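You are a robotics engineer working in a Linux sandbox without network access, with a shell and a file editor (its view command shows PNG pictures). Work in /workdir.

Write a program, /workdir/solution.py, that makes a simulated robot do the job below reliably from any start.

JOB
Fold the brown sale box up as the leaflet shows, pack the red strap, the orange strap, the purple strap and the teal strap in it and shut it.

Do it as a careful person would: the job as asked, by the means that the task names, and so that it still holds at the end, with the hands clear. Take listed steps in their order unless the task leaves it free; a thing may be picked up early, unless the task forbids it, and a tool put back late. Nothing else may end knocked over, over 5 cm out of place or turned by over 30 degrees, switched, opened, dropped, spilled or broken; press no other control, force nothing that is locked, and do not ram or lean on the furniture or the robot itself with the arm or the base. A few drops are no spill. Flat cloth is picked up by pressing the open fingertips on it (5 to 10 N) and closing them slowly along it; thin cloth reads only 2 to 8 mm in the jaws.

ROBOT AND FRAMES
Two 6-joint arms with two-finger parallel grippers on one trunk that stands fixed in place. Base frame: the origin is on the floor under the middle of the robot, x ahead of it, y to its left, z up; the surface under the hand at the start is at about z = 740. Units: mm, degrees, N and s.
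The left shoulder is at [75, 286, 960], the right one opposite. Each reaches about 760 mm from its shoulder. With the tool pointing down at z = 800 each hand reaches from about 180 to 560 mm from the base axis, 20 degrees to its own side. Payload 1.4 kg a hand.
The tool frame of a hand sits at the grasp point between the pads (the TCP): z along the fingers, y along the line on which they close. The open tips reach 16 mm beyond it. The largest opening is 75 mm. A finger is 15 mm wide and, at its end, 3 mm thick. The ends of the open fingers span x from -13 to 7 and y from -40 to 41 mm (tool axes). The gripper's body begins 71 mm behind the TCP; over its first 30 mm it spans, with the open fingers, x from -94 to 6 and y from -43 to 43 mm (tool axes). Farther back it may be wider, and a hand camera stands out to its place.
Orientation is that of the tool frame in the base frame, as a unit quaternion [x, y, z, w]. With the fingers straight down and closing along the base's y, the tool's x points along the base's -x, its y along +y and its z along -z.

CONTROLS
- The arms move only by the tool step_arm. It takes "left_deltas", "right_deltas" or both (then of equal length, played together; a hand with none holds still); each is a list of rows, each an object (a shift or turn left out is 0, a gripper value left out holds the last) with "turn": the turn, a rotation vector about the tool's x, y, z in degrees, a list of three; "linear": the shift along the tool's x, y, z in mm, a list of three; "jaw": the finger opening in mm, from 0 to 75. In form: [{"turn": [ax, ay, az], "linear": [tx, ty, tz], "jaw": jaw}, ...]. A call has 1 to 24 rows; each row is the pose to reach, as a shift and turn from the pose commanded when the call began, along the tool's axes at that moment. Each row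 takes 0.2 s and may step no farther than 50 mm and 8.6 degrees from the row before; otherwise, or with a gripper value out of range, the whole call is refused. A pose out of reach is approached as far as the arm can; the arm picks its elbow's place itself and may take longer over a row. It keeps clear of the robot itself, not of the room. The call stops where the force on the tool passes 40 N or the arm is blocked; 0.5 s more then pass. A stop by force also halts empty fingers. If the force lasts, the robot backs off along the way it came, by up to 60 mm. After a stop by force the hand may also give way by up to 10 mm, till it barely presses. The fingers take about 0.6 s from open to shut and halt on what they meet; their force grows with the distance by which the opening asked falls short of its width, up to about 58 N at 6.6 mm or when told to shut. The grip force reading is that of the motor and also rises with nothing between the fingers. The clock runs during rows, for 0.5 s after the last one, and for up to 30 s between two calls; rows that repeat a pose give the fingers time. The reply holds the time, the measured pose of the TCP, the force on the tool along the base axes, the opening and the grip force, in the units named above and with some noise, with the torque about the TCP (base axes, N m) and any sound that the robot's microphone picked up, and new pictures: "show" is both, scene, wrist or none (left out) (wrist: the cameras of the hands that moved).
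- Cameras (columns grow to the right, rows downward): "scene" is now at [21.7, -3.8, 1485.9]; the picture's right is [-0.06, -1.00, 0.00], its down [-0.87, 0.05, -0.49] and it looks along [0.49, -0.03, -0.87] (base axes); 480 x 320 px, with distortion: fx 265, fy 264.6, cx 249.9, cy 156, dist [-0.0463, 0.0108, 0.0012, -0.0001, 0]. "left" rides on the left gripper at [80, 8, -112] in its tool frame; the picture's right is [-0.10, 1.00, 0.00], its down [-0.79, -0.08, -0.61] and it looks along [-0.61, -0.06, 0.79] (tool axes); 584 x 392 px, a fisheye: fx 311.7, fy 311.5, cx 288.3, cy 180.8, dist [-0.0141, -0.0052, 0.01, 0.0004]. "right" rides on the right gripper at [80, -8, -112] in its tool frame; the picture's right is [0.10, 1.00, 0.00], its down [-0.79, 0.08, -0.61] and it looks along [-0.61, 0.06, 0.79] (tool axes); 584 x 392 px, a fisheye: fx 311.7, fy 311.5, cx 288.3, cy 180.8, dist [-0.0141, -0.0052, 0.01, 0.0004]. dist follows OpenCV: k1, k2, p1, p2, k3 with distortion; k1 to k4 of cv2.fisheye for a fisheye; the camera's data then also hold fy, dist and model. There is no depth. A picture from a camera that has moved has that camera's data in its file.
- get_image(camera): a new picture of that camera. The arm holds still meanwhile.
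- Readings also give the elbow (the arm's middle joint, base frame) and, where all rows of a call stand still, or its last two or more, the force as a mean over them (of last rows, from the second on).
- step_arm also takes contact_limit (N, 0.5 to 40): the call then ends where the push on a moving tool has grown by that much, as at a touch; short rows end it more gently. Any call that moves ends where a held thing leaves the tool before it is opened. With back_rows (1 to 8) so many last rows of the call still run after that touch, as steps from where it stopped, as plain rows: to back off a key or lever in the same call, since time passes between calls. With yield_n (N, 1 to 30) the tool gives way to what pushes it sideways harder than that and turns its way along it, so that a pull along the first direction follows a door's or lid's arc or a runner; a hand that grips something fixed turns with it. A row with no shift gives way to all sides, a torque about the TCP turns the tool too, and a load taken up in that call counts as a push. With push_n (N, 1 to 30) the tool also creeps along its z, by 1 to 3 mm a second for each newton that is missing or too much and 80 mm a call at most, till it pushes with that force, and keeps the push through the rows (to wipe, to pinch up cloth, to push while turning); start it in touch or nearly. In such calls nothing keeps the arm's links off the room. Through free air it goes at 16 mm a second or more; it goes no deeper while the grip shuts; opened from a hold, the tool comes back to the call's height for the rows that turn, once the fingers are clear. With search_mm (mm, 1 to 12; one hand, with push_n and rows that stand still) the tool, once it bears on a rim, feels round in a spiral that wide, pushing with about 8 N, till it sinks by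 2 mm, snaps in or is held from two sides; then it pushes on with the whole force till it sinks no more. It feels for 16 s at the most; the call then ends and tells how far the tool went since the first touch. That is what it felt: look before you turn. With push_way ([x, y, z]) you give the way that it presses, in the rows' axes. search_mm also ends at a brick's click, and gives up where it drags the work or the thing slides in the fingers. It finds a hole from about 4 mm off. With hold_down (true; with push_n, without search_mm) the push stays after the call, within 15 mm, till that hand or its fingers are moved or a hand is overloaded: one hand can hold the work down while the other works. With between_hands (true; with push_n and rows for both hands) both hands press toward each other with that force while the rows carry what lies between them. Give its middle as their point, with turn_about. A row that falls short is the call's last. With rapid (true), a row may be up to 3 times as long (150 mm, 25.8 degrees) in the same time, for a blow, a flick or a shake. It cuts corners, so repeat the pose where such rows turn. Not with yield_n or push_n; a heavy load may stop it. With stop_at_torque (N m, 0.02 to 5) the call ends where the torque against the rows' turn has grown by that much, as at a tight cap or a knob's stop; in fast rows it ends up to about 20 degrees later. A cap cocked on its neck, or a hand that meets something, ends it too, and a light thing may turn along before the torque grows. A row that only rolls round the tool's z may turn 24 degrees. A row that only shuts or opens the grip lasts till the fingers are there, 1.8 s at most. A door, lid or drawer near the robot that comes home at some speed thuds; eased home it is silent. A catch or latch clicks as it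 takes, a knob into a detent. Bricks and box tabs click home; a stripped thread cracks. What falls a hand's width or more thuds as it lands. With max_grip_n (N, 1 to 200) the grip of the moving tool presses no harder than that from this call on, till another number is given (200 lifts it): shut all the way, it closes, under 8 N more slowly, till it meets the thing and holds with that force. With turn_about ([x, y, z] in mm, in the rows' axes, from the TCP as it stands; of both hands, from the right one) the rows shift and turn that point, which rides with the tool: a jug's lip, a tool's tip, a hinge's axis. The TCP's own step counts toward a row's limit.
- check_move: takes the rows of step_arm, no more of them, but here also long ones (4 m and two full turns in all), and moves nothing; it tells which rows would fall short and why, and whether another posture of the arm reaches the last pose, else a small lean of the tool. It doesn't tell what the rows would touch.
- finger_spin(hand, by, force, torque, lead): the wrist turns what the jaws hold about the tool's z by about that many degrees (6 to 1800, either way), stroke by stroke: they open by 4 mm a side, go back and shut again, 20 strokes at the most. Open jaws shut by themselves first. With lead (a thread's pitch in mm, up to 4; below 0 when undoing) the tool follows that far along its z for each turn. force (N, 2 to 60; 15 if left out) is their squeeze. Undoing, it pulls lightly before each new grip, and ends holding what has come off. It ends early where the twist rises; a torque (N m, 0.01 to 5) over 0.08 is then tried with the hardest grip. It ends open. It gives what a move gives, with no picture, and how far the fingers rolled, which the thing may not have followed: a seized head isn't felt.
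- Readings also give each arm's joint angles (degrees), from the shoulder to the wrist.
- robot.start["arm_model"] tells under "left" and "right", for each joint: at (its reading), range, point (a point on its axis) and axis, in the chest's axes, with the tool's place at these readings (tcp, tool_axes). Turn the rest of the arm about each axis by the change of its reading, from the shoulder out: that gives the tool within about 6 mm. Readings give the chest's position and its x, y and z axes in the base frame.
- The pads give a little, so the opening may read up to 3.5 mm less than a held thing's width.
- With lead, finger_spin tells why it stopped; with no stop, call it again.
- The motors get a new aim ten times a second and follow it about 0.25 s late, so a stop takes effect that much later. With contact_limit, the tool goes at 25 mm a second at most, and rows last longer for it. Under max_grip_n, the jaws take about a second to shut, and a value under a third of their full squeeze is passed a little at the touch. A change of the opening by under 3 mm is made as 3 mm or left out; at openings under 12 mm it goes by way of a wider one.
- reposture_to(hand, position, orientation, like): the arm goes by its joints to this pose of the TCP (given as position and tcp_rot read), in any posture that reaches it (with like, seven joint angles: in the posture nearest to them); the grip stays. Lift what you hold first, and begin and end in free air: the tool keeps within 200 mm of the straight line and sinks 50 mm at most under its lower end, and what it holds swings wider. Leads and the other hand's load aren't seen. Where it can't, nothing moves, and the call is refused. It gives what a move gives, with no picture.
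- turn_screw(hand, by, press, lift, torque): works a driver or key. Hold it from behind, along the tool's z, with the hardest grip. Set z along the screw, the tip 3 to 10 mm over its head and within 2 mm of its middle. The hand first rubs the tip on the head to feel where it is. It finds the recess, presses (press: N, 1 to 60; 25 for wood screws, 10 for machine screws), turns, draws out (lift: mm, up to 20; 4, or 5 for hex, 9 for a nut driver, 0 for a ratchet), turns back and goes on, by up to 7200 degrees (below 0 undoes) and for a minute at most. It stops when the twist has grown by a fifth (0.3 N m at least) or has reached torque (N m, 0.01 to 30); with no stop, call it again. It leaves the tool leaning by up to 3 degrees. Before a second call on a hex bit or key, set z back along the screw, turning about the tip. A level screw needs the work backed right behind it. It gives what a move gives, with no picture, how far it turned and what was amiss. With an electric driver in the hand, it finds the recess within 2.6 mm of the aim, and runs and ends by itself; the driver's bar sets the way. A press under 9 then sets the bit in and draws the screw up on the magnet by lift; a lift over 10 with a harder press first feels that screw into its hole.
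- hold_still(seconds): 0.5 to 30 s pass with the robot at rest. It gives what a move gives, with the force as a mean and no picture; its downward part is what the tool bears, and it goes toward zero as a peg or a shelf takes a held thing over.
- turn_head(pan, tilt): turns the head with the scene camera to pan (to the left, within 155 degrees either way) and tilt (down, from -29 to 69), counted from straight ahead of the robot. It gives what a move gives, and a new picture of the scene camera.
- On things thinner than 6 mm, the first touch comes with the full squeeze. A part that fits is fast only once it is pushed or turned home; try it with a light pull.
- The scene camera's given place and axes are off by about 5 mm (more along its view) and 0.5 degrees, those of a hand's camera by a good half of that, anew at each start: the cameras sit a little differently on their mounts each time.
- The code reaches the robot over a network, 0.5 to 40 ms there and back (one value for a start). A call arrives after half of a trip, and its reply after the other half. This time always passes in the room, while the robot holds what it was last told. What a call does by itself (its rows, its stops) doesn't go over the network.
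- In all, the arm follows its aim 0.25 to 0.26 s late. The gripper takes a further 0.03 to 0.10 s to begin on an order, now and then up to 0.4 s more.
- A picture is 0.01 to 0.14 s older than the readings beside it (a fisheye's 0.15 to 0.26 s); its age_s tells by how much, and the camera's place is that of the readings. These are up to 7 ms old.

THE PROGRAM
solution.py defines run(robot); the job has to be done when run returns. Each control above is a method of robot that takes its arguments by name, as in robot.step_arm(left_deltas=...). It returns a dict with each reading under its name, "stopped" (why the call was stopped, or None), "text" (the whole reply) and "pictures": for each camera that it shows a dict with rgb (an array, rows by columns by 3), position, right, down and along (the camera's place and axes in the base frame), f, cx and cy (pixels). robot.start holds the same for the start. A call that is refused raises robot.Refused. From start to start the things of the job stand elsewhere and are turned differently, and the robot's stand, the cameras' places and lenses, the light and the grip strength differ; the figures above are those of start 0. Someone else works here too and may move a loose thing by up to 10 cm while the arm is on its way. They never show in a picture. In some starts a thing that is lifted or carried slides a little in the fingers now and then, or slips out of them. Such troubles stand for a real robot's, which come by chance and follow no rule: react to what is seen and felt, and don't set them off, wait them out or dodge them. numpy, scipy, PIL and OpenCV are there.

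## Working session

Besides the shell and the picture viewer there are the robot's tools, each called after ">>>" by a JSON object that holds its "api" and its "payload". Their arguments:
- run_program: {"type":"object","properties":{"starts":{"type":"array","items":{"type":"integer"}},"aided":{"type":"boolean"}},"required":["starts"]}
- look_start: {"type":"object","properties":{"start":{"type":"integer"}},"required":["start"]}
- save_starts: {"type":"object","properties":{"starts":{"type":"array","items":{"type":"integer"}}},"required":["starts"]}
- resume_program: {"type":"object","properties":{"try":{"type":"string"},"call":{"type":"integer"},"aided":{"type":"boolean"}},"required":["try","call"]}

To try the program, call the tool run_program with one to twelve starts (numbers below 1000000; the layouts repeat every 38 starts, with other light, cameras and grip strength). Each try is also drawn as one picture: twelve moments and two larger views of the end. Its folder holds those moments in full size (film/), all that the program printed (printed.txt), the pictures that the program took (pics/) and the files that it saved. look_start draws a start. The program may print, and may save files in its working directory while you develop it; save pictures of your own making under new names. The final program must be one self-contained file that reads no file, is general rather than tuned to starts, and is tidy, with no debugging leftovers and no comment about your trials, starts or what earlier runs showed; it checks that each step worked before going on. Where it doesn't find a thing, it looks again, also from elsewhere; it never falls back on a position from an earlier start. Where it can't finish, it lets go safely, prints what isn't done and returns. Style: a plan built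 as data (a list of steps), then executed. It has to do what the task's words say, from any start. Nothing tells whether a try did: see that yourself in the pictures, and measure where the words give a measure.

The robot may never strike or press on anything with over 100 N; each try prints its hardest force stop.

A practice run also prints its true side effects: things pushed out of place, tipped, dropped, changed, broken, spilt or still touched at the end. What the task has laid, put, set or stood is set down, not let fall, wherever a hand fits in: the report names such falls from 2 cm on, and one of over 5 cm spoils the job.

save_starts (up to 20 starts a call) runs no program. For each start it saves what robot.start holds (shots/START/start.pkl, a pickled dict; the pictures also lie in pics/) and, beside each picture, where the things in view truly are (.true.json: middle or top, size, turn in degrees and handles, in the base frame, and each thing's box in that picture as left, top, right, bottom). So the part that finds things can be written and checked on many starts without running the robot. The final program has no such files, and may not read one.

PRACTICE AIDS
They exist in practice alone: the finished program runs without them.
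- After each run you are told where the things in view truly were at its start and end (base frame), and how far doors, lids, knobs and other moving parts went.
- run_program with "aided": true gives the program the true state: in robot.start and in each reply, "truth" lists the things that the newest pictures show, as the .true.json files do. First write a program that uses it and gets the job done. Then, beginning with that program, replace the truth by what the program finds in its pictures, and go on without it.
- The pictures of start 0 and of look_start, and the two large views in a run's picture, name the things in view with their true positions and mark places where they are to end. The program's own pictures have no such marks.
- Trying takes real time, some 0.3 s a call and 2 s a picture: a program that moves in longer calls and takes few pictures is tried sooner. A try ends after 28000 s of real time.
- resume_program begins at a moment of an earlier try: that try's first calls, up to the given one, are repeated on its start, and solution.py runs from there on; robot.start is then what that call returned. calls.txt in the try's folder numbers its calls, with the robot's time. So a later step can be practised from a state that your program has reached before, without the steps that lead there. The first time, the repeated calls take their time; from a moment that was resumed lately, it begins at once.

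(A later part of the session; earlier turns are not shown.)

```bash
    return np.linalg.norm(off[:2]) < shift and abs(np.degrees(off[2])) < turn


def square_up(job):
    """Slides the box to where both arms reach all round it, with a fingertip of each hand pressed on it."""
    world = job.world
    for _ in range(4):
        if is_square(job, 10, 2.5):
            return
        on_table = lambda p, x=None: apply(inv(TABLE) @ world.box(x), p)
        on_lid = [(x, y, CARD) for y in (255, 225, 195) for x in (0, 40)]
        places = {job.hand(FRONT_END): (0, -30, CARD),
                  job.hand(LID_END): next((p for p in on_lid if on_table(p)[0] > job.edge + 35), on_lid[-1])}
        tools = {}
        for hand, place in places.items():
            ends = [on_table(place), on_table(place, job.work)]
            body = hand.outward(np.mean(ends, 0), TABLE)
            tools[hand] = hand.choose([tool(body, body, tilt) for tilt in (0, 8, 16, 24, 32, 40)],
                                      lambda R: [Aim(p + up * Z, R, 0) for p in ends for up in (0, 70)], TABLE)
            hand.travel(Aim(ends[0] + 70 * Z, tools[hand], 0), TABLE)
            job.look(hand)
        steps = np.abs((job.work - world.x[:3]) * (1, 1, 200)).sum() / 12
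        poses = np.linspace(world.x[:3], job.work, 3 + int(steps))
        paths = {hand: np.array([on_table(place, x) for x in poses]) for hand, place in places.items()}
        together = lambda aims, rest: play({hand: hand.rows(aims(paths[hand], tools[hand]), TABLE, rest) for hand in paths})
        together(lambda path, R: [Aim(path[0] + 8 * Z, R, 0, speed=100)], 3)
        together(lambda path, R: [Aim(path[0], R, 0, speed=30), Aim(path[0], R, 0, push=-10 * Z)], 2)
        together(lambda path, R: [Aim(b, R, 0, push=3.5 * unit(b - a) - 10 * Z) for a, b in zip(path, path[1:])], 3)
        together(lambda path, R: [Aim(path[-1], R, 0), Aim(path[-1] + 70 * Z, R, 0, speed=120)], 3)
        world.x[world.BOX] = job.work
        world.loosen(8, 2)
        for hand in places:
            job.look(hand)
    raise Trouble('the box does not slide into place')


class Bender:
    """Bends a panel up with one hand.  One fingertip pins the card down inside the crease, while the
    other takes the panel by its edge.  The tool rolls about the pin to raise that other finger."""
    PRESS, ROLL = 23, 30

    def __init__(self, hand, name, along, body):
        _, crease, self.way, outline = PANELS[name]
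        self.hand, self.upright = hand, tool(body)
        self.crease = vec(*crease, 0) + along * np.abs(np.cross(self.way, Z))
        self.length = ((np.array(outline) - crease) @ self.way[:2]).max()
        self.finger = -int(np.sign(self.upright[:, 1] @ self.way))
        self.stand(0)

    def stand(self, rest):
        """Puts the pin as far in as the open jaws span, with the panel resting at this angle."""
        self.inside = min(70.5 - self.length * cos(rest) - 2 * (rest > 20), 54)
        self.pin = self.crease - self.inside * self.way + CARD * Z

    def rolled(self, roll):
        return rot(np.cross(self.way, Z), roll) @ self.upright

    def above(self, height, roll=0, out=0, speed=200):
        return Aim(self.pin + height * Z + out * self.way, self.rolled(roll), 75, self.finger, speed=speed)

    def pinned(self, roll, jaw, share=1., **options):
        return Aim(self.pin, self.rolled(roll), jaw, self.finger, -share * self.PRESS * Z, **options)

    def pin_at(self):
        return self.hand.tip(self.pinned(0, self.hand.width))

    def span(self, roll, angle):
        """The opening at which the outer finger holds the panel at this angle."""
        if angle < 90 + roll:
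            return self.inside * cos(roll) + self.length * cos(angle - roll) + 1.4 * (sin(angle - roll) - sin(roll))
        return (self.inside * sin(angle) + 1.4 * (1 + cos(angle))) / sin(angle - roll)

    def come_down(self, rest):
        """Straddles the panel and presses the pin down; a flat panel needs the outer finger on the table."""
        self.stand(rest)
        hand, top, out = self.hand, self.length * sin(rest), 6 * (rest >= 55)
        roll = np.interp(rest, (5, 9, 20), (-4.3, -1, 0))
        hand.go(self.above(top + 9, roll, out, 80))
        hand.settle(1, 3)
        if out:
            hand.go(self.above(top - 15, roll, out, 80), rest=0)
        if rest > 8:
            hand.go(self.above(6, roll, 0, 80))
            hand.settle()
        hand.go(self.above(0, roll, 0, 30), *[self.pinned(roll, 75, share) for share in (.3, .55, .75, .9, 1)], rest=1)
        if abs(self.pin_at()[2] - CARD) > 7:
            raise Trouble('the fingertip does not bear on the card')
        return roll

    def pry(self, rest, most):
        """Lifts a low panel by the friction on its edge, and presses it on over once it stands steep
        enough to slide on the finger.  Returns the angle that it should have reached."""
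        hand, first, flat = self.hand, self.come_down(rest), rest < 8
        level, span = self.pin_at()[2], self.inside + self.length * cos(rest) - 2
        hand.go(self.pinned(first, self.length + 3 if flat else span - 6, span=span), max_grip_n=11)
        if rest < 30:
            self.inside, self.pin[:2] = hand.width + 1.5 - self.length * cos(rest), self.pin_at()[:2]
        angle = lambda roll: roll + asin(sin(rest) + (2 * flat + self.inside * sin(roll)) / self.length)
        last = max([roll for roll in range(self.ROLL + 1) if angle(roll) <= most], default=0)
        rolls = [roll for roll in (first + 2, 3, 6, 10, 15, 20, 25) if roll < last] + [last]
        spans = [min(hand.width, self.span(roll, angle(roll)) - 2) for roll in rolls]
        hand.go(*[self.pinned(roll, span - 5, span=span, speed=30 if roll < 11 else 50)
                  for roll, span in zip(rolls, spans)], rest=1)
        reached = angle(last)
        if reached - last > 68 and most > 120:
            self.pin[2] += np.clip(self.pin_at()[2] - level, -3, 0)
            reached = min(90 + last + asin((self.inside * cos(last) - 7) / self.length), most)
            span = self.span(last, reached)
            spans = np.linspace(hand.width, span, max(2, int((hand.width - span) / 3.1) + 1))[1:]
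            hand.go(*[self.pinned(last, span) for span in spans], rest=4, max_grip_n=30)
        hand.go(*[self.pinned(last, jaw) for jaw in np.linspace(hand.width + 4, 75, 4)], self.pinned(0, 75, .5),
                self.above(70, speed=120), rest=2)
        return reached

    def flatten(self, rest, most, force):
        """Sweeps a steep panel over with the outer fingertip on its face, and presses it down with that tip."""
        hand, radius = self.hand, min(self.inside - 14, .72 * self.length)
        self.come_down(rest)
        on_face = lambda a: self.crease + self.way * (radius * cos(a) + 1.4 * sin(a)) + Z * (
            1.4 + radius * sin(a) - 1.4 * cos(a))
        reaches = [on_face(angle) - self.pin for angle in (100, 112, 124, 136, 146, 154)]
        path = [(asin(v[2] / np.linalg.norm(v)), np.linalg.norm(v)) for v in reaches]
        path = [*np.linspace((0, 75), path[0], 6)[1:-1], *path]
        hand.go(*[self.pinned(roll, jaw, .9, speed=70) for roll, jaw in path], rest=2, max_grip_n=25)
        roll, jaw = path[-1]
        outer = lambda angle, roll, jaw, **options: Aim(on_face(angle), self.rolled(roll), jaw, -self.finger, **options)
        hand.go(*[outer(angle, roll, jaw, push=-push * Z)
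                  for angle, roll, push in np.linspace((154, roll, 16), (most, 3, force), 6)[1:]], rest=8, max_grip_n=60)
        hand.go(outer(142, 3, jaw, speed=60), outer(120, 3, (jaw + 75) / 2, speed=100), outer(95, 3, 75, speed=100),
                outer(65, 3, 75, speed=100), Aim(on_face(65) + 40 * Z, self.rolled(3), 75, -self.finger, speed=120),
                self.above(70), rest=2)
        return most


def bend(job, end, name, along, body, wanted, most):
    """Bends a panel, by up to `most` degrees, till it rests at the wanted angle or more."""
    hand, force = job.alone(job.hand(end)), 15
    bender = Bender(hand, name, along, body)
    hand.travel(bender.above(70))
    for _ in range(10):
        job.look(hand)
        rest = job.angle(name)
        if rest >= wanted:
            return
        if not is_square(job, 35, 12):
            raise Trouble('the box has slid away')
        job.world.expect(name, rest + 20, 20)
        if rest < 55:
            job.world.expect(name, max(rest, .55 * bender.pry(rest, most)), 15)
        else:
            bender.stand(rest)
            bender.flatten(rest, most, force)
            job.world.expect(name, 85, 12)
            for ear in family(name)[1:]:
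                job.world.expect(ear, -10, 8)
            force = min(force + 4, 27)
    raise Trouble(f'the {name} panel does not stay up')


def tuck_ear(job, side, end):
    """Turns an ear in: one finger swings it square, then the other takes it round against the side wall."""
    mark = '+' if side > 0 else '-'
    name, most = ('back ear' + mark, 170) if end == LID_END else ('front ear' + mark, 166)
    hand = job.hold('by the front' if end == LID_END else 'by the lid')
    lean = max(0, 42 / np.tan(np.radians(job.world.angles()['side' + mark])))

    def aim(R, out, along, z, jaw, finger, speed):
        tip = vec(side * (SIDE + out), end * (EAR + along), z) - (6.5 - lowest_corner(R)) * R[:, 0]
        return Aim(tip, R, jaw, finger * side * int(np.sign(R[0, 1])), speed=speed)

    def swing(R, a, z=10, speed=70):
        out = np.interp(a, (0, 30), (lean, 0)) - 44 * sin(a) + 1.4 * cos(a)
        return aim(R, out, 44 * cos(a) + 1.4 * sin(a), z, 65, 1, speed)

    def squeeze(R, a, z=28, speed=70, along=None):
        wall = np.interp(a, (135, 155), (lean, 1))
        out = wall - 46 * sin(a) + np.interp(a, (45, 90, 135), (5.5, 2, -1.4))
        jaw = (wall + np.interp(a, (30, 80, 130, 150), (7, 16, 16, 1.5)) - out) / abs(R[0, 1])
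        return aim(R, out, along or 46 * cos(a) + 1.4 * sin(a), z, jaw, -1, speed)

    R = hand.choose([tool(end * body, -end * 90, tilt) for tilt in (0, 10, 20, 30) for body in (85, 78, 71, 64)],
                    lambda R: [swing(R, -35, 70), swing(R, 95), squeeze(R, 20), squeeze(R, most), squeeze(R, 60, 70)])
    hand.travel(swing(R, -30, 70, 200))
    for _ in range(4):
        job.look(hand)
        rest = job.angle(name)
        if rest >= 76:
            return
        job.world.expect(name, 65, 35)
        if rest < 35:
            first = rest - 14 - .7 * (90 - abs(bearing(-R[:, 0]))) * (side * end < 0)
            hand.go(swing(R, first, 70, 200), rest=2)
            hand.go(swing(R, first, 10, 100), *[swing(R, a) for a in np.linspace(first, 98, 12)[1:]], rest=1)
            hand.go(swing(R, 65, 15, 100), swing(R, 35, 25, 100), aim(R, -20, 66, 28, 65, 1, 150), rest=0)
        else:
            hand.go(squeeze(R, 20, 70, 200, 66), rest=2)
        hand.go(squeeze(R, 20, 28, 150, 66), *[squeeze(R, a) for a in np.linspace(20, most, 16)], rest=4, max_grip_n=25)
        hand.go(*[squeeze(R, a) for a in (145, 130, 110, 85, 65)], squeeze(R, 65, 70, 150))
        job.world.expect('side' + mark, 86, 4)
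        for ear in family('side' + mark)[1:]:
            job.world.expect(ear, 80 if ear == name else job.world.angles()[ear], 20 if ear == name else 2)
    raise Trouble(f'the {name} does not stay in')


def true_up(job, side):
    """Nudges a side wall just past upright, so that its ears lie level under the front wall's top."""
    name = 'side+' if side > 0 else 'side-'
    hand, crease = job.hold('by the lid'), vec(side * SIDE, -30, 0)
    aim = lambda R, out, z, speed=200: Aim(crease + (side * (out + 4.4), 0, z), R, 0, speed=speed)
    R = hand.choose([tool(90, hand.outward(crease), tilt) for tilt in (0, 8, 16, 24, 32)],
                    lambda R: [aim(R, 16, 80), aim(R, -4, 40)])
    hand.travel(aim(R, 16, 80))
    hand.go(aim(R, 16, 40, 100), aim(R, -4, 40, 40), rest=2)
    hand.go(aim(R, 10, 40, 40), aim(R, 10, 80, 150))
    job.world.expect(name, 88, 5)
    job.look(hand)
    if job.world.angles()[name] < 80:
        raise Trouble(f'the {name} panel leans outward')


def roll_front(job):
    """Raises the front wall, rolls its top and the inner wall over the ears, and presses the tabs home."""
    world, hand = job.world, job.hold('from behind')
    aim = lambda y, z, tilt, jaw=0, speed=70, push=(0, 0, 0): Aim((0, y, z), tool(0, 90, tilt), jaw, 1, push, speed=speed)

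    def on_inner(top, inner, down, tilt, force):
        """A fingertip on the inner wall, so far down it, and the other behind the front wall."""
        _, y, z = apply(placed(dict(front=91, top=top, inner=inner))['inner'], (0, -INNER - down, 0))
        jaw = (y + FRONT + np.interp(top + inner, (90, 115), (6, 0))) / cos(tilt)
        return aim(y, z, tilt, jaw, 40, force * (Y * cos(top + inner) - Z * sin(top + inner)))

    hand.travel(aim(-212, 50, 40, speed=200))
    job.look(hand)
    hand.go(aim(-208, 8, 45))
    hand.settle()
    for name, angle in dict(front=50, top=45, inner=50).items():
        world.expect(name, angle, 25)
    radius = lambda a: np.interp(a, (0, 30, 85), (90, 82, 78))
    hand.go(aim(-200, 3, 45), aim(-180, 3, 45),
            *[aim(-FRONT - radius(a) * cos(a), 1.4 + radius(max(a, 30)) * sin(a), np.interp(a, (30, 105), (45, 25)))
              for a in (8, 15, 25, 40, 55, 70, 85, 97)], rest=1)
    for stretch in (((22, 20, 24, 25, 2), (35, 20, 24, 25, 3), (50, 20, 25, 22, 3), (65, 20, 26, 18, 3)),
                    ((80, 20, 28, 15, 3), (88, 25, 32, 10, 3)), ((90, 35, 36, 5, 3), (90, 45, 39, 2, 3)),
                    ((90, 55, 40, 0, 3), (90, 62, 40, 0, 3))):
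        hand.go(*[on_inner(*at) for at in stretch], rest=2, max_grip_n=25)
    clicks, wall = hand.clicks, lambda z, jaw=0, **options: Aim((0, -83, z), tool(0), jaw, **options)
    for squeeze in (45, 50, 58, 58):
        hand.go(Aim((0, -88.1, 15), tool(0), 0, -1), rest=10, max_grip_n=squeeze)
        for ease in (15, 7):
            hand.go(wall(15), rest=5, max_grip_n=ease)
        hand.go(wall(8, push=-10 * Z, speed=15))
        if hand.clicks > clicks:
            break
    hand.go(wall(9, 30), max_grip_n=25)
    hand.go(wall(75, 30), wall(75), rest=5)
    if hand.clicks == clicks:
        raise Trouble('the tabs of the inner wall did not click home')
    hand.settle()
    hand.go(wall(53, speed=40), wall(53, push=-22 * Z))
    hand.go(wall(53), wall(90, speed=100), wall(90, 75), rest=4)
    for name in ('top', 'inner', 'side+', 'side-', 'front ear+', 'front ear-'):
        world.expect(name, 90, 1.5)
    world.expect('front', 85, 15)
    job.look(hand)
    if job.angle('front') < 82:
        raise Trouble('the front wall has sprung back')


def behind_lid(angle, x=0, up=135, out=0, body=0, roll=0, jaw=0, push=(0, 0, 0), speed=100):
    """A fingertip on the outside of the lid, which has swung by this angle: first with the back wall,
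    then on its own."""
    T = placed(dict(back=min(angle, 90), lid=max(angle - 90, 0)))['lid']
    R = rot(-X, np.interp(angle, (35, 90, 170), (62, 48, 45))) @ rot(-Y, roll) @ tool(body)
    return Aim(apply(T, (x, LID + up, -out)), R, jaw, -1 if body > -45 else 1, push, speed=speed)


def get_under_lid(job, hand):
    low = job.angle('back') - 8
    hand.travel(Aim((0, 330, 110), behind_lid(0).R, 0))
    hand.go(Aim((0, 320, min(behind_lid(low).tip[2], 110)), behind_lid(0).R, 0, speed=100), rest=1)
    return np.linspace(low, 85, 6)


def raise_back(job):
    """Lifts the lid off the table by a wing, then pushes the back wall upright from behind."""
    world, hand = job.world, job.hold('by the base')

    def at_wing(angle, jaw, up=0, wide=0, speed=100):
        R = tool(-90, 90, np.interp(angle, (0, 68), (-15, 10)))
        return Aim(apply(placed(dict(back=angle))['lid'], (.5 - WING - wide / 2, 240, 24)) + (12 - up) * R[:, 2],
                   R, jaw + wide, speed=speed)

    wide = (WING_EDGE - WING) * cos(world.angles()['wing-'])
    if job.angle('back') < 10:
        hand.travel(at_wing(0, 30, 60, wide, 200))
        job.look(hand)
        hand.go(at_wing(0, 30, 0, wide))
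        hand.go(at_wing(0, 0, speed=30), rest=7, max_grip_n=15)
        for _ in range(3):
            if hand.width > 7:
                hand.wait(5)
        world.expect('back', 17, 8)
        world.expect('wing-', 55, 8)
        hand.go(*[at_wing(angle, 0) for angle in np.linspace(0, 68, 7)[1:]], rest=8)
        hand.go(*[at_wing(angle, 0) for angle in (55, 41, 28)], at_wing(28, 30, 0, wide, 50))
        hand.go(at_wing(28, 30, 70, wide))
        job.look(hand)
        if job.angle('back') < 10:
            raise Trouble('the lid has not come off the table')
    angles = get_under_lid(job, hand)
    world.expect('back', 38, 12)
    hand.go(*[behind_lid(angle) for angle in (*angles, 100)], rest=20)
    hand.go(*[behind_lid(angle) for angle in (80, 60, 40, 28)], Aim((0, 330, 110), behind_lid(0).R, 0))
    job.survey()
    if job.angle('back') < 25:
        raise Trouble('the back wall has not been up')


def pack(job, colour):
    """Lays a strap flat in a free corner of the box."""
    world = job.world
    hand = next((hand for hand in job.hands if hand.carries), None) or job.nearest(job.strap(colour))
    end = LID_END if hand is job.hand(LID_END) else FRONT_END
    corners = [vec(30 * side, 30 * row * end, CARD) for row in (1, -1) for side in (1, -1)]
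    corner = next(c for c in corners if all(np.linalg.norm(c - taken) > 1 for taken in job.packed.values()))
    body = -45 * end
    if not hand.carries:
        spot = apply(inv(world.box()) @ TABLE, job.strap(colour))
        pick(job, hand, colour, hand.choose((0, 8, 16, 24, 30), lambda tilt: strap_path(
            spot, hand.outward(spot), tilt) + strap_path(corner, body, tilt)))
    carry(hand, corner, body)
    job.look(hand)
    set_down(hand, corner, body)
    seen = world.find_strap(job.look(hand), colour)
    if seen is None or np.linalg.norm(apply(inv(world.box()) @ TABLE, seen) - corner) > 18:
        raise Trouble(f'the {colour} strap does not lie in its corner')
    job.packed[colour] = corner


def shut(job):
    """Swings the lid down.  The hand's second finger tucks the springy wing in, which then holds the
    lid shut, and the flap slides in along the fingers that hold the rim."""
    world, hand = job.world, job.hold('by the rim')
    across = lambda angle, x, roll=30, **options: behind_lid(angle, x, 120, body=-90, roll=roll, jaw=50, **options)
    angles = get_under_lid(job, hand)
    world.expect('back', 65, 15)
    world.expect('lid', 50, 25)
    hand.go(*[behind_lid(angle) for angle in angles], behind_lid(90, -20, 130, body=-40),
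            behind_lid(95, -40, 125, body=-90), across(105, -60, 10), across(115, -60))
    hand.go(across(115, -45, push=2 * X, speed=50), across(115, -33, push=3 * X, speed=50))
    for stretch in ([across(angle, -33, push=3 * X) for angle in (125, 135, 143, 152)],
                    [across(152, -40), across(152, -40, -5), across(152, 20, -5), across(152, 20, 0), across(162, 20, 0)],
                    [across(168, 20, 0)], [across(173, 20, 0)]):
        hand.go(*stretch)
        if np.linalg.norm(hand.force) > 16:
            raise Trouble('the lid jams')
    rim = HOLDS['by the rim'][2]
    hand.other.go(Aim((0, -88, 58), rim, 75, speed=50), Aim((0, -130, 75), rim, 75), rest=0)
    hand.go(across(177, 20, 0), across(181, 20, 0), across(181, 20, 0, push=-8 * Z), rest=20)
    hand.go(across(181, 20, 0), across(181, 20, 0, out=10, speed=30), across(181, 20, 0, out=40), rest=0)
    world.expect('back', 90, 2)
    world.expect('lid', 88, 8)
    world.expect('wing-', 88, 2)
    job.survey()
    if job.angle('lid') < 85:
        raise Trouble('the lid has sprung open')
E
cat > src/i_plan.py <<'E'


Step = namedtuple('Step', 'text action arguments', defaults=[()])

PLAN = [
    Step('find the box and the straps', find_everything),
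    Step('move the straps out of the way', make_room),
    Step('slide the blank within reach', square_up),
    Step('fold the far side up', bend, (FRONT_END, 'side+', -30, 90, 84, 158)),
    Step('fold the near side up', bend, (FRONT_END, 'side-', -30, 90, 84, 158)),
    Step('lift the edge of the inner wall', bend, (FRONT_END, 'inner', -15, 0, 13, 62)),
    Step('turn the far back ear in', tuck_ear, (1, LID_END)),
    Step('turn the near back ear in', tuck_ear, (-1, LID_END)),
    Step('turn the far front ear in', tuck_ear, (1, FRONT_END)),
    Step('turn the near front ear in', tuck_ear, (-1, FRONT_END)),
    Step('set the near side upright', true_up, (-1,)),
    Step('set the far side upright', true_up, (1,)),
    Step('roll the front wall over the ears and lock it', roll_front),
    Step('crease the flap', bend, (LID_END, 'flap', 0, 0, 85, 168)),
    Step('crease the far wing', bend, (LID_END, 'wing+', 225, -90, 87, 168)),
    Step('crease the near wing', bend, (LID_END, 'wing-', 225, -90, 38, 92)),
    Step('fold the back wall up', raise_back),
    *[Step(f'pack the {colour} strap', pack, (colour,)) for colour in STRAPS],
    Step('shut the lid', shut)]
TRIES = 4


def carry_out(job, step):
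    """Does a step, which checks itself; after trouble the hands let go and the box is found anew."""
    for attempt in range(TRIES):
        try:
            if attempt:
                job.let_go()
                job.survey()
                if step.action not in (find_everything, make_room, square_up, raise_back, pack, shut) \
                        and not is_square(job, 25, 8):
                    make_room(job)
                    square_up(job)
            step.action(job, *step.arguments)
            return True
        except (Trouble, job.robot.Refused) as trouble:
            print(f'Trouble in "{step.text}": {trouble}')
    return False


def run(robot):
    job = Job(robot)
    done = next((k for k, step in enumerate(PLAN) if not carry_out(job, step)), len(PLAN))
    for finish in (put_back, Job.let_go):
        try:
            finish(job)
        except (Trouble, robot.Refused) as trouble:
            print(f'Trouble in letting go: {trouble}')
    print('Not done: ' + '; '.join(step.text for step in PLAN[done:]) if PLAN[done:] else 'The box is packed and shut.')
E
cat > src/x_dev.py <<'E'

import pickle,copy
np.set_printoptions(precision=1,suppress=True,linewidth=200)
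TN={'left side':'side-','right side':'side+','left front ear':'front ear-','right front ear':'front ear+','left back ear':'back ear-','right back ear':'back ear+','front wall':'front','wall top':'top','inner wall':'inner','back wall':'back','lid':'lid','left lid wing':'wing-','right lid wing':'wing+','lid flap':'flap'}
SH=dict(zip(TN.values(),'S- S+ FE- FE+ BE- BE+ F T I B L W- W+ FL'.split()))
LOG=open('log.txt','w'); VERB=[0]
def note(*a): print(*a,file=LOG,flush=True)
class Spy:
    def __init__(s,robot):
        s.r=robot; s.start=robot.start; s.Refused=robot.Refused; s.raw={}; s.box=None; s.n=0; s.t=0; s.shown={}; s.things={}; s.mirror=1; s.see(robot.start)
    @property
    def ang(s): return {(k if s.mirror>0 else k.translate({43:45,45:43})):v for k,v in s.raw.items()}
    def see(s,r):
        s.t=r.get('time_s',s.t)
        for t in r.get('truth',[]):
            n=t['name'][15:]
            if t['name']=='brown sale box':
                s.box=t
                if s.n==0: s.mirror=1 if abs(t['yaw'])<90 else -1
            elif n in TN and 'now' in t: s.raw[TN[n]]=t['now']
            elif t['name'].endswith(' strap') and 'centre' in t: s.things[t['name'][:-6]]=t
        for l in r.get('text','').split('\n'):
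            if any(w in l for w in ('reach','heard')): note('   !!',l.replace('out of reach, approached as far as the arm can','OOR')[:130])
        if r.get('stopped'): note('   !! stop',s.n,r['stopped'][:75])
    def __getattr__(s,k):
        def f(**kw):
            s.n+=1; r=getattr(s.r,k)(**kw); s.see(r); s.last=r; return r
        return f
    def news(s):
        ch={k:v for k,v in s.ang.items() if abs(v-s.shown.get(k,0))>1.4}; s.shown.update(ch)
        return ' '.join('%s %.0f'%(SH[k],v) for k,v in ch.items())+(' tilt%d'%s.box['tilt'] if s.box and s.box['tilt'] else '')
    def truth(s):
        b=s.box; return vec(*b['centre'][:2],wrap(b['yaw']+(s.mirror<0)*180)) if b else np.zeros(3)
SPY=[None]; VIEWS=[]; OFF=[np.zeros(3)]
def boxerr(w): return w.x[:3]*(1,1,57.3)-SPY[0].truth()
_update=World.update
def update(w,view):
    S=SPY[0]; uns=w.unsure(); pre={k:copy.deepcopy(v) for k,v in w.__dict__.items() if k!='chain'}; shares=[]; fit=w.fit
    def spyfit(v,x): o=fit(v,x); shares.append(o[2]); return o
    w.fit=spyfit; ok=_update(w,view); del w.fit
    a=w.angles(); T=S.ang; e=boxerr(w)
    VIEWS.append(dict(pre=pre,view={k:(v if k!='data' else {**v,'rgb':None}) for k,v in view.__dict__.items() if k in('data','hand','q','jaw','on_tool','pose')},png=cv2.imencode('.jpg',np.asarray(view.data['rgb'])[...,::-1],[1,98,cv2.IMWRITE_JPEG_SAMPLING_FACTOR,cv2.IMWRITE_JPEG_SAMPLING_FACTOR_444])[1],own=np.packbits(view.own),ang=T,box=S.truth(),x=w.x.copy()))
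    bad=[k for k in a if k in T and abs(a[k]-T[k])>5 and k not in w.unsure() and k not in uns]
    note('  v%d %s %s%s box %s err %s'%(len(VIEWS)-1,(view.hand or 's')[0],'/'.join('%.2f'%x for x in shares),'' if ok else ' FAIL',w.x[:3]*(1,1,57.3),e),' '.join('%s %s(%.0f)'%(SH[k],'?' if k in w.unsure() else '%.0f'%a[k],T.get(k,-99)) for k in uns),'| off:'*bool(bad),' '.join('%s %.0f(%.0f)'%(SH[k],a[k],T[k]) for k in bad))
    if ok: OFF[0]=e
    S.news(); return ok
World.update=update
_find=World.find_strap
def find_strap(w,view,colour):
    p=_find(w,view,colour); t=SPY[0].things.get(colour); note('  strap',colour,(view.hand or 's')[0],p if p is None else p[:2],t and (t['centre'],t['tilt'])); return p
World.find_strap=find_strap
_go=Hand.go
def go_(h,*aims,**k):
    _go(h,*aims,**k); S=SPY[0]; w=h.world; nw=S.news(); d=OFF[0]-boxerr(w)
    if nw or VERB[0] or aims[-1].push.any():
        a=copy.copy(aims[-1]); a.point=a.point*(1,0,1)+Y*np.sign(a.point[1])*h.width/2; W=h.frame(k.get('within'))
        note('    %d %s d%s F%s w%.0f g%.0f %s%s'%(S.n,h.name[0],h.tip(a,k.get('within'))-a.tip,(W[:3,:3].T@h.force).round(0),h.width,S.last.get(h.name+'_grasp_force',0),'box%+.0f%+.0f%+.0f° '%tuple(d) if np.abs(d).max()>2 else '',nw))
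Hand.go=go_
def snapshot(job,k):
    S=job.robot
    st=dict(k=k,start={k:S.start[k] for k in ('arm_model','chest axes','chest position')},w={k:v for k,v in job.world.__dict__.items() if k!='chain'},spy={k:getattr(S,k) for k in ('n','raw','box','things','mirror')},off=OFF[0],
        job={k:v for k,v in job.__dict__.items() if k not in('robot','world','left','right','hands')})
    st['job']['bare']=None if job.bare is None else np.minimum(job.bare,255).astype(np.uint8)
    for h in job.hands: st[h.name]={k:v for k,v in h.__dict__.items() if k not in('robot','world','chain','other')}
    pickle.dump(st,open('s%02d.pkl'%k,'wb'))
def restore(robot):
    if STATE: robot.start.update({k:v for k,v in STATE['start'].items() if k not in robot.start})
    S=SPY[0]=Spy(robot)
    if STATE: rd=Hand.read; Hand.read=lambda h,r:h.__dict__.update(STATE[h.name])
    job=Job(S)
    if STATE:
        Hand.read=rd; S.__dict__.update(STATE['spy']); job.world.__dict__.update(STATE['w']); job.__dict__.update(STATE['job']); OFF[0]=STATE['off']
        if job.bare is not None: job.bare=job.bare.astype(float)
        for h in job.hands: h.__dict__.update(STATE[h.name])
    return job
_print=print
def print(*a,**k):
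    _print(*a,**k)
    if 'file' not in k: note(*a)
def steps(job,first,last):
    S=job.robot
    for k in range(first,min(last+1,len(PLAN))):
        snapshot(job,k); note('== %d %s | call %d t%.0f'%(k,PLAN[k].text,S.n,S.t))
        if not carry_out(job,PLAN[k]): print('FAILED',k,PLAN[k].text); return False
    snapshot(job,k+1); note('== %d | call %d t%.0f'%(k+1,S.n,S.t)); return True
def run(robot):
    job=restore(robot)
    try: go(job,STATE['k'] if STATE else 0)
    finally: pickle.dump((job.robot.start['arm_model'],job.robot.start['chest axes'],job.robot.start['chest position'],VIEWS),open('views.pkl','wb'))
E
cat > mk.sh <<'E'
#!/bin/bash
# mk.sh LAST_STEP [state.pkl] : dev build (e.py appended if EXP=1)
cd /workdir
cat src/[a-i]_*.py > lib.py
cat lib.py src/x_dev.py > solution.py
if [ -n "$2" ]; then python3 - "$2" >> solution.py <<'P'
import sys,base64,zlib,pickle
print("import base64,zlib\nSTATE=pickle.loads(zlib.decompress(base64.b64decode(%r)))"%base64.b64encode(zlib.compress(open(sys.argv[1],'rb').read())))
print('resume at call',pickle.load(open(sys.argv[1],'rb'))['spy']['n'],file=sys.stderr)
P
else echo "STATE=None" >> solution.py; fi
echo "TRIES=${TRIES:-4}; VERB[0]=${VERB:-0}" >> solution.py
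echo "def go(job,k): steps(job,k,$1)" >> solution.py
if [ -n "$EXP" ]; then cat e.py >> solution.py; fi
python3 -m py_compile solution.py; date
E
./mk.sh 5
cat > t5.py <<'E'
from lib import *
import pickle,time
from lay import things
np.set_printoptions(precision=1,suppress=True,linewidth=200)
for s in range(38):
    st=pickle.load(open(f'shots/{s}/start.pkl','rb')); w=World(st); v=Picture(st['pictures']['scene']); T=things(s); b=T['brown sale box']
    t=time.time(); w.search_box(v,np.arange(0,360,4)); c=w.x[:3]*(1,1,57.3); sh=w.fit(v,w.x)[2]; ok=w.update(v); t=time.time()-t
    tr=vec(*b['centre'][:2],wrap(b['yaw']+(abs(b['yaw'])>90)*180))
    sp=[w.find_strap(v,c) for c in STRAPS]
    print(s,w.mirror,c-tr,'%.2f'%sh,w.x[:3]*(1,1,57.3)-tr,'edge',w.bare_table(v)[0],[None if p is None else int(np.linalg.norm(p[:2]-T[c+' strap']['centre'][:2])) for p,c in zip(sp,STRAPS)],'%.1f'%t)
E
sed -i 's/^from reach import \*/from lib import *\nimport glob/' lay.py; python3 t5.py
```

```text
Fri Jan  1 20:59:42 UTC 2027
0 1 [5. 2. 2.] 0.98 [12.2  4.   0.6] edge 265.0 [13, None, None, None] 1.2
1 1 [4. 1. 3.] 0.98 [10.4  4.1  0.8] edge 313.0 [3, 10, 14, None] 1.1
2 1 [ 2. 13. -1.] 0.97 [12.2 -0.2  0.1] edge 313.0 [10, 10, None, None] 1.2
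3 1 [-1. 11.  0.] 0.93 [ 6.3 13.   0.9] edge 211.0 [20, 15, None, 16] 1.2
4 1 [ 8. -5. -0.] 0.97 [17.  -5.6  0.3] edge 220.0 [17, 17, 21, None] 1.1
5 1 [7. 3. 0.] 0.99 [16.1  1.4  0.5] edge 223.0 [15, 13, 18, 17] 1.1
6 1 [-12. -13.  -0.] 0.96 [ -7.  -15.6   0.3] edge 247.0 [13, 13, 17, 20] 1.0
7 1 [-3. -2.  1.] 0.98 [10.2  2.2  0.1] edge 313.0 [10, None, None, None] 1.2
8 1 [ 3.  2. -2.] 0.93 [ 7.3  6.  -0.3] edge 211.0 [13, 11, 8, 9] 1.2
9 1 [ 5.  3. -1.] 0.84 [7.5 2.9 0.3] edge 307.0 [5, 5, 9, 8] 1.1
10 -1 [ 1.  2. -2.] 0.90 [ 5.8  4.5 -0.6] edge 307.0 [8, None, None, 9] 1.1
11 1 [-11.  -5.  -1.] 0.98 [-2.1  8.  -0.4] edge 349.0 [8, None, None, None] 1.1
12 1 [-6. -1.  0.] 0.96 [ 1.8 -0.  -0.8] edge 352.0 [None, None, None, 3] 1.1
13 1 [ 7. 11.  0.] 0.96 [11.4  9.1 -0. ] edge 217.0 [17, 17, 13, 13] 1.0
14 1 [2. 2. 2.] 0.97 [5.5 8.6 0.7] edge 307.0 [None, 9, 13, 12] 1.1
15 1 [ -6. -10.  -1.] 0.98 [10.  -8.3 -0.6] edge 259.0 [14, 13, 11, None] 1.0
16 1 [-2. -6.  1.] 0.99 [12.8 -7.  -0.3] edge 316.0 [13, 15, None, 15] 1.1
17 -1 [13. 14.  0.] 0.98 [20.  12.5 -0.2] edge 322.0 [979, 22, 21, 23] 1.1
18 1 [3. 2. 0.] 0.97 [12.7  0.1  0.4] edge 256.0 [None, None, 17, 12] 1.1
19 1 [ 5.  0. -1.] 0.98 [14.  -0.7  0. ] edge 220.0 [12, 11, 14, 15] 1.1
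20 1 [ 12. -10.  -0.] 0.99 [ 10.8 -15.8   0.4] edge 313.0 [18, None, 19, 21] 1.1
21 1 [-1. 10.  1.] 0.98 [4.3 9.1 0.1] edge 307.0 [13, None, 7, 8] 1.0
22 1 [2. 2. 1.] 0.96 [11.2  0.7  0.8] edge 313.0 [6, None, 15, 13] 1.1
23 1 [3. 1. 1.] 0.98 [  4.7 -13.1   0.2] edge 307.0 [12, 13, 16, 19] 1.1
24 1 [6. 1. 3.] 0.94 [18.9 -9.1  0.5] edge 370.0 [None, 19, None, None] 1.1
25 1 [ 0. -8. -2.] 0.97 [ 10.1 -11.3  -0.8] edge 313.0 [17, 18, 17, 14] 1.1
26 1 [3. 0. 1.] 0.96 [ 7.5  9.2 -0.5] edge 310.0 [15, None, None, None] 1.1
27 1 [2. 0. 2.] 0.98 [13.3  6.5 -0.1] edge 316.0 [14, None, None, 15] 1.1
28 1 [ 4. -3.  1.] 0.98 [11.2 -2.8  0.4] edge 214.0 [5, None, 12, 13] 1.1
29 1 [-3. -1. -0.] 0.93 [11.  -6.9  0.3] edge 217.0 [10, 11, 18, 18] 1.1
30 1 [  6. -16.  -2.] 0.97 [ 18.2 -10.9  -0.8] edge 319.0 [25, 27, None, None] 1.1
31 1 [-1. -1.  1.] 0.99 [14.5 -1.5 -0.6] edge 316.0 [15, None, 12, None] 1.0
32 1 [ 5. -7.  1.] 0.97 [15.2 -8.1  0. ] edge 268.0 [17, 18, 16, 15] 1.1
33 1 [0. 3. 3.] 0.94 [ 4.5 -0.1  0.5] edge 256.0 [11, 3, 5, None] 1.1
34 1 [ 9. -8.  0.] 0.98 [16.   1.3  0.4] edge 268.0 [17, 16, 14, None] 1.1
35 1 [-13.  -5.  -0.] 0.95 [-0.2 -7.9 -0.4] edge 205.0 [8, 7, 8, None] 1.0
36 1 [7. 4. 1.] 0.98 [12.8  8.  -0.5] edge 313.0 [17, None, 14, 12] 1.0
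37 1 [-3.  4.  2.] 0.99 [5.  9.  0.2] edge 256.0 [11, 12, 10, 5] 1.0
```

```bash
cd /workdir && ls src && wc -l src/*.py && cat src/a_math.py src/b_kin.py src/c_model.py
```

```text
a_math.py
b_kin.py
c_model.py
d_view.py
e_world.py
f_hand.py
g_job.py
h_ops.py
i_plan.py
x_dev.py
  104 src/a_math.py
   41 src/b_kin.py
   80 src/c_model.py
  108 src/d_view.py
  226 src/e_world.py
  184 src/f_hand.py
  113 src/g_job.py
  502 src/h_ops.py
   54 src/i_plan.py
   89 src/x_dev.py
 1501 total
"""Folds the brown sale box as its leaflet shows, packs the four straps in it and shuts it.

One Kalman filter follows the box, each of its creases and the errors of both arms from the
pictures.  The card springs back by about half, so every panel is bent well past its place, again
and again, till it is seen to rest there.  The steps are listed in PLAN at the end.
"""
import re
from collections import namedtuple

import cv2
import numpy as np
from scipy.ndimage import map_coordinates
from scipy.spatial.transform import Rotation

X, Y, Z = np.eye(3)
DOWN = np.diag([-1., 1., -1.])
HANDS = ('left', 'right')


class Trouble(Exception):
    """Something did not work, or is not where it was."""


def vec(*v):
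    return np.array(v, float)


def sin(deg):
    return np.sin(np.radians(deg))


def cos(deg):
    return np.cos(np.radians(deg))


def asin(ratio):
    return np.degrees(np.arcsin(np.clip(ratio, -1, 1)))


def bearing(v):
    return np.degrees(np.arctan2(v[1], v[0]))


def unit(v):
    return v / np.linalg.norm(v, axis=-1, keepdims=True)


def expm(v):
    return Rotation.from_rotvec(v).as_matrix()


def logm(R):
    return Rotation.from_matrix(R).as_rotvec()


def rot(axis, deg):
    return expm(unit(np.asarray(axis, float)) * np.radians(deg))


def heading(deg):
    return rot(Z, deg) @ X


def wrap(deg):
    return (deg + 180) % 360 - 180


def frame(R=np.eye(3), p=(0, 0, 0)):
    T = np.eye(4)
    T[:3, :3], T[:3, 3] = R, p
    return T


def inv(T):
    return frame(T[:3, :3].T, -T[:3, :3].T @ T[:3, 3])


def apply(T, P):
    return np.asarray(P, float) @ T[:3, :3].T + T[:3, 3]


def handed(T):
    """Turns the y axis round if T is a mirrored frame."""
    return np.diag([1, np.sign(np.linalg.det(T)), 1, 1])


def nudge(T, d):
    """T shifted by d[:3] (mm) and turned in place by d[3:] (rad), in the axes it is given in."""
    return frame(expm(d[3:]) @ T[:3, :3], T[:3, 3] + d[:3])


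def gap(T, U):
    """The d for which nudge(U, d) is T."""
    return np.r_[T[:3, 3] - U[:3, 3], logm(T[:3, :3] @ U[:3, :3].T)]


def tool(body, toward=0., tilt=0.):
    """Fingers down with the gripper's body on the side of heading `body`, then leant so that
    they point toward heading `toward`."""
    return rot(heading(toward - 90), tilt) @ rot(Z, body) @ DOWN



TABLE = frame(p=(0, 0, 740.))

class Chain:
    """Kinematics of one arm; angles in radians."""
    JOINTS = [0, 1, 3, 4, 5, 6]
    STRAIGHT = np.radians(14)

    def __init__(self, start, hand):
        model = start['arm_model'][hand]
        chest = frame(np.array(start['chest axes'], float).T, start['chest position'])
        pick = lambda key: np.array(model[key], float)[self.JOINTS]
        self.at, self.limits = np.radians(pick('at')), np.radians(pick('range'))
        self.limits[2, 0] = self.STRAIGHT
        self.points, self.axes = apply(chest, pick('point')), unit(pick('axis') @ chest[:3, :3].T)
        self.home = chest @ frame(expm(logm(np.array(model['tool_axes'], float).T)), model['tcp'])

    def forward(self, q):
        """Tool pose, its Jacobian, and a point on each joint's axis."""
        R, t, points, axes = np.eye(3), np.zeros(3), [], []
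        for turn, point, axis in zip(expm(self.axes * (q - self.at)[:, None]), self.points, self.axes):
            points.append(R @ point + t)
            axes.append(R @ axis)
            t = t + R @ (point - turn @ point)
            R = R @ turn
        T, points, axes = frame(R, t) @ self.home, np.array(points), np.array(axes)
        return T, np.r_[np.cross(axes, T[:3, 3] - points).T, axes.T], points

    def solve(self, T, q=None, offset=np.zeros(6)):
        """Joint angles for T, and the degrees left to the nearest limit (below 0: out of reach)."""
        q = np.radians([0, 20, 80, 50, 90, 0.]) if q is None else q.copy()
        weight = vec(1, 1, 1, 200, 200, 200)
        for _ in range(30):
            now, J, _ = self.forward(q)
            e, J = gap(T, now) * weight, J * weight[:, None]
            if np.linalg.norm(e) < .05:
                break
            step = np.linalg.solve(J.T @ J + 25 * np.eye(6), J.T @ e)
            q += step * min(1, .45 / np.abs(step).max())
            q[2] = max(q[2], self.STRAIGHT + offset[2])
        room = np.degrees(np.minimum(q - offset - self.limits[:, 0], self.limits[:, 1] - q + offset).min())
        return q, room - np.linalg.norm(e)


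# The blank, flat, in the box frame: origin on the table under the middle of the base, the lid
# toward +y.  A panel is (parent, point on its crease, way from the crease to the panel, outline).
CARD = 2.8
SIDE, EAR, FRONT, TOP, INNER, BACK, LID, FLAP, WING = 81.5, 83.1, 86.7, 135.6, 142.3, 86.6, 135.6, 298.6, 77.2
SIDE_EDGE, INNER_EDGE, FLAP_EDGE, WING_EDGE = 131., 188.5, 339., 118.


def both_sides(half):
    return half + [(-x, y) for x, y in half[::-1]]


PANELS = {
    'base': (None, None, None, both_sides([(SIDE, -FRONT), (SIDE, BACK)])),
    'front': ('base', (0, -FRONT), -Y, both_sides([(82.5, -TOP), (82.5, -FRONT)])),
    'top': ('front', (0, -TOP), -Y, both_sides([(79, -INNER), (79, -TOP)])),
    'inner': ('top', (0, -INNER), -Y, both_sides([(76.5, -INNER_EDGE), (79, -INNER)])),
    'back': ('base', (0, BACK), Y, both_sides([(82.5, BACK), (82.5, LID)])),
    'lid': ('back', (0, LID), Y, both_sides([(WING, LID), (WING, FLAP)])),
    'flap': ('lid', (0, FLAP), Y, both_sides([(73, FLAP), (61, FLAP_EDGE)]))}
for mark, s in (('+', 1), ('-', -1)):
    for name, parent, crease, way, outline in (
            ('side', 'base', (SIDE, 0), s * X,
             [(SIDE, -EAR), (SIDE_EDGE, -EAR), (SIDE_EDGE, EAR), (SIDE, EAR)]),
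            ('front ear', 'side' + mark, (0, -EAR), -Y,
             [(84.5, -EAR), (84.5, -141.3), (119.5, -141.3), (129.3, -123), (129.3, -EAR)]),
            ('back ear', 'side' + mark, (0, EAR), Y,
             [(84.5, EAR), (84.5, 139.5), (119.2, 139.5), (129.2, 120), (129.2, EAR)]),
            ('wing', 'lid', (WING, 0), s * X,
             [(WING, 140), (88.5, 146), (98, 155), (109.8, 171.5), (WING_EDGE, 187), (WING_EDGE, 276), (WING, 289.8)])):
        PANELS[name + mark] = (parent, (s * crease[0], crease[1]), way, [(s * x, y) for x, y in outline])
NAMES = list(PANELS)


def placed(angles):
    """Where each panel of the flat blank gets to when its creases stand at these angles."""
    out = {}
    for name, (parent, crease, way, _) in PANELS.items():
        out[name] = np.eye(4)
        if parent:
            pivot, R = vec(*crease, CARD / 2), rot(np.cross(way, Z), angles.get(name, 0.))
            out[name] = out[parent] @ frame(R, pivot - R @ pivot)
    return out


def family(name):
    return [name] + [n for child in NAMES if PANELS[child][0] == name for n in family(child)]


def outline_marks(spacing=5.):
    """Points along all panel edges (flat blank), their outward normals and panel numbers; each panel's bounds."""
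    points, normals, owners, walls = [], [], [], []
    for k, name in enumerate(NAMES):
        corners = np.array([(*c, CARD / 2) for c in PANELS[name][3]])
        walls.append([])
        for a, b in zip(corners, np.roll(corners, -1, 0)):
            out = unit(np.cross(b - a, Z))
            out *= np.sign(out @ (a - corners.mean(0)))
            walls[k].append((*out[:2], out @ a))
            count = int(np.linalg.norm(b - a) / spacing)
            for t in (np.arange(count) + .5) / max(count, 1):
                points.append(a + (b - a) * t), normals.append(out), owners.append(k)
    return np.array(points), np.array(normals), np.array(owners), [np.array(w) for w in walls]


MARKS, MARK_OUT, MARK_PANEL, WALLS = outline_marks()


def first_hit(panels, eye, targets):
    """How far along the rays from the eye through the targets the box is met (1: at the target)."""
    depth = np.full(len(targets), np.inf)
    for k, name in enumerate(NAMES):
        back = inv(panels[name])
        e, d = apply(back, eye), (targets - eye) @ back[:3, :3].T
        for level in (0, CARD / 2, CARD):
            t = (level - e[2]) / np.where(np.abs(d[:, 2]) < 1e-9, 1e-9, d[:, 2])
            xy = e[:2] + t[:, None] * d[:, :2]
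            hit = (t > 0) & (t < depth) & (xy @ WALLS[k][:, :2].T <= WALLS[k][:, 2]).all(1)
            depth[hit] = t[hit]
    return depth
```

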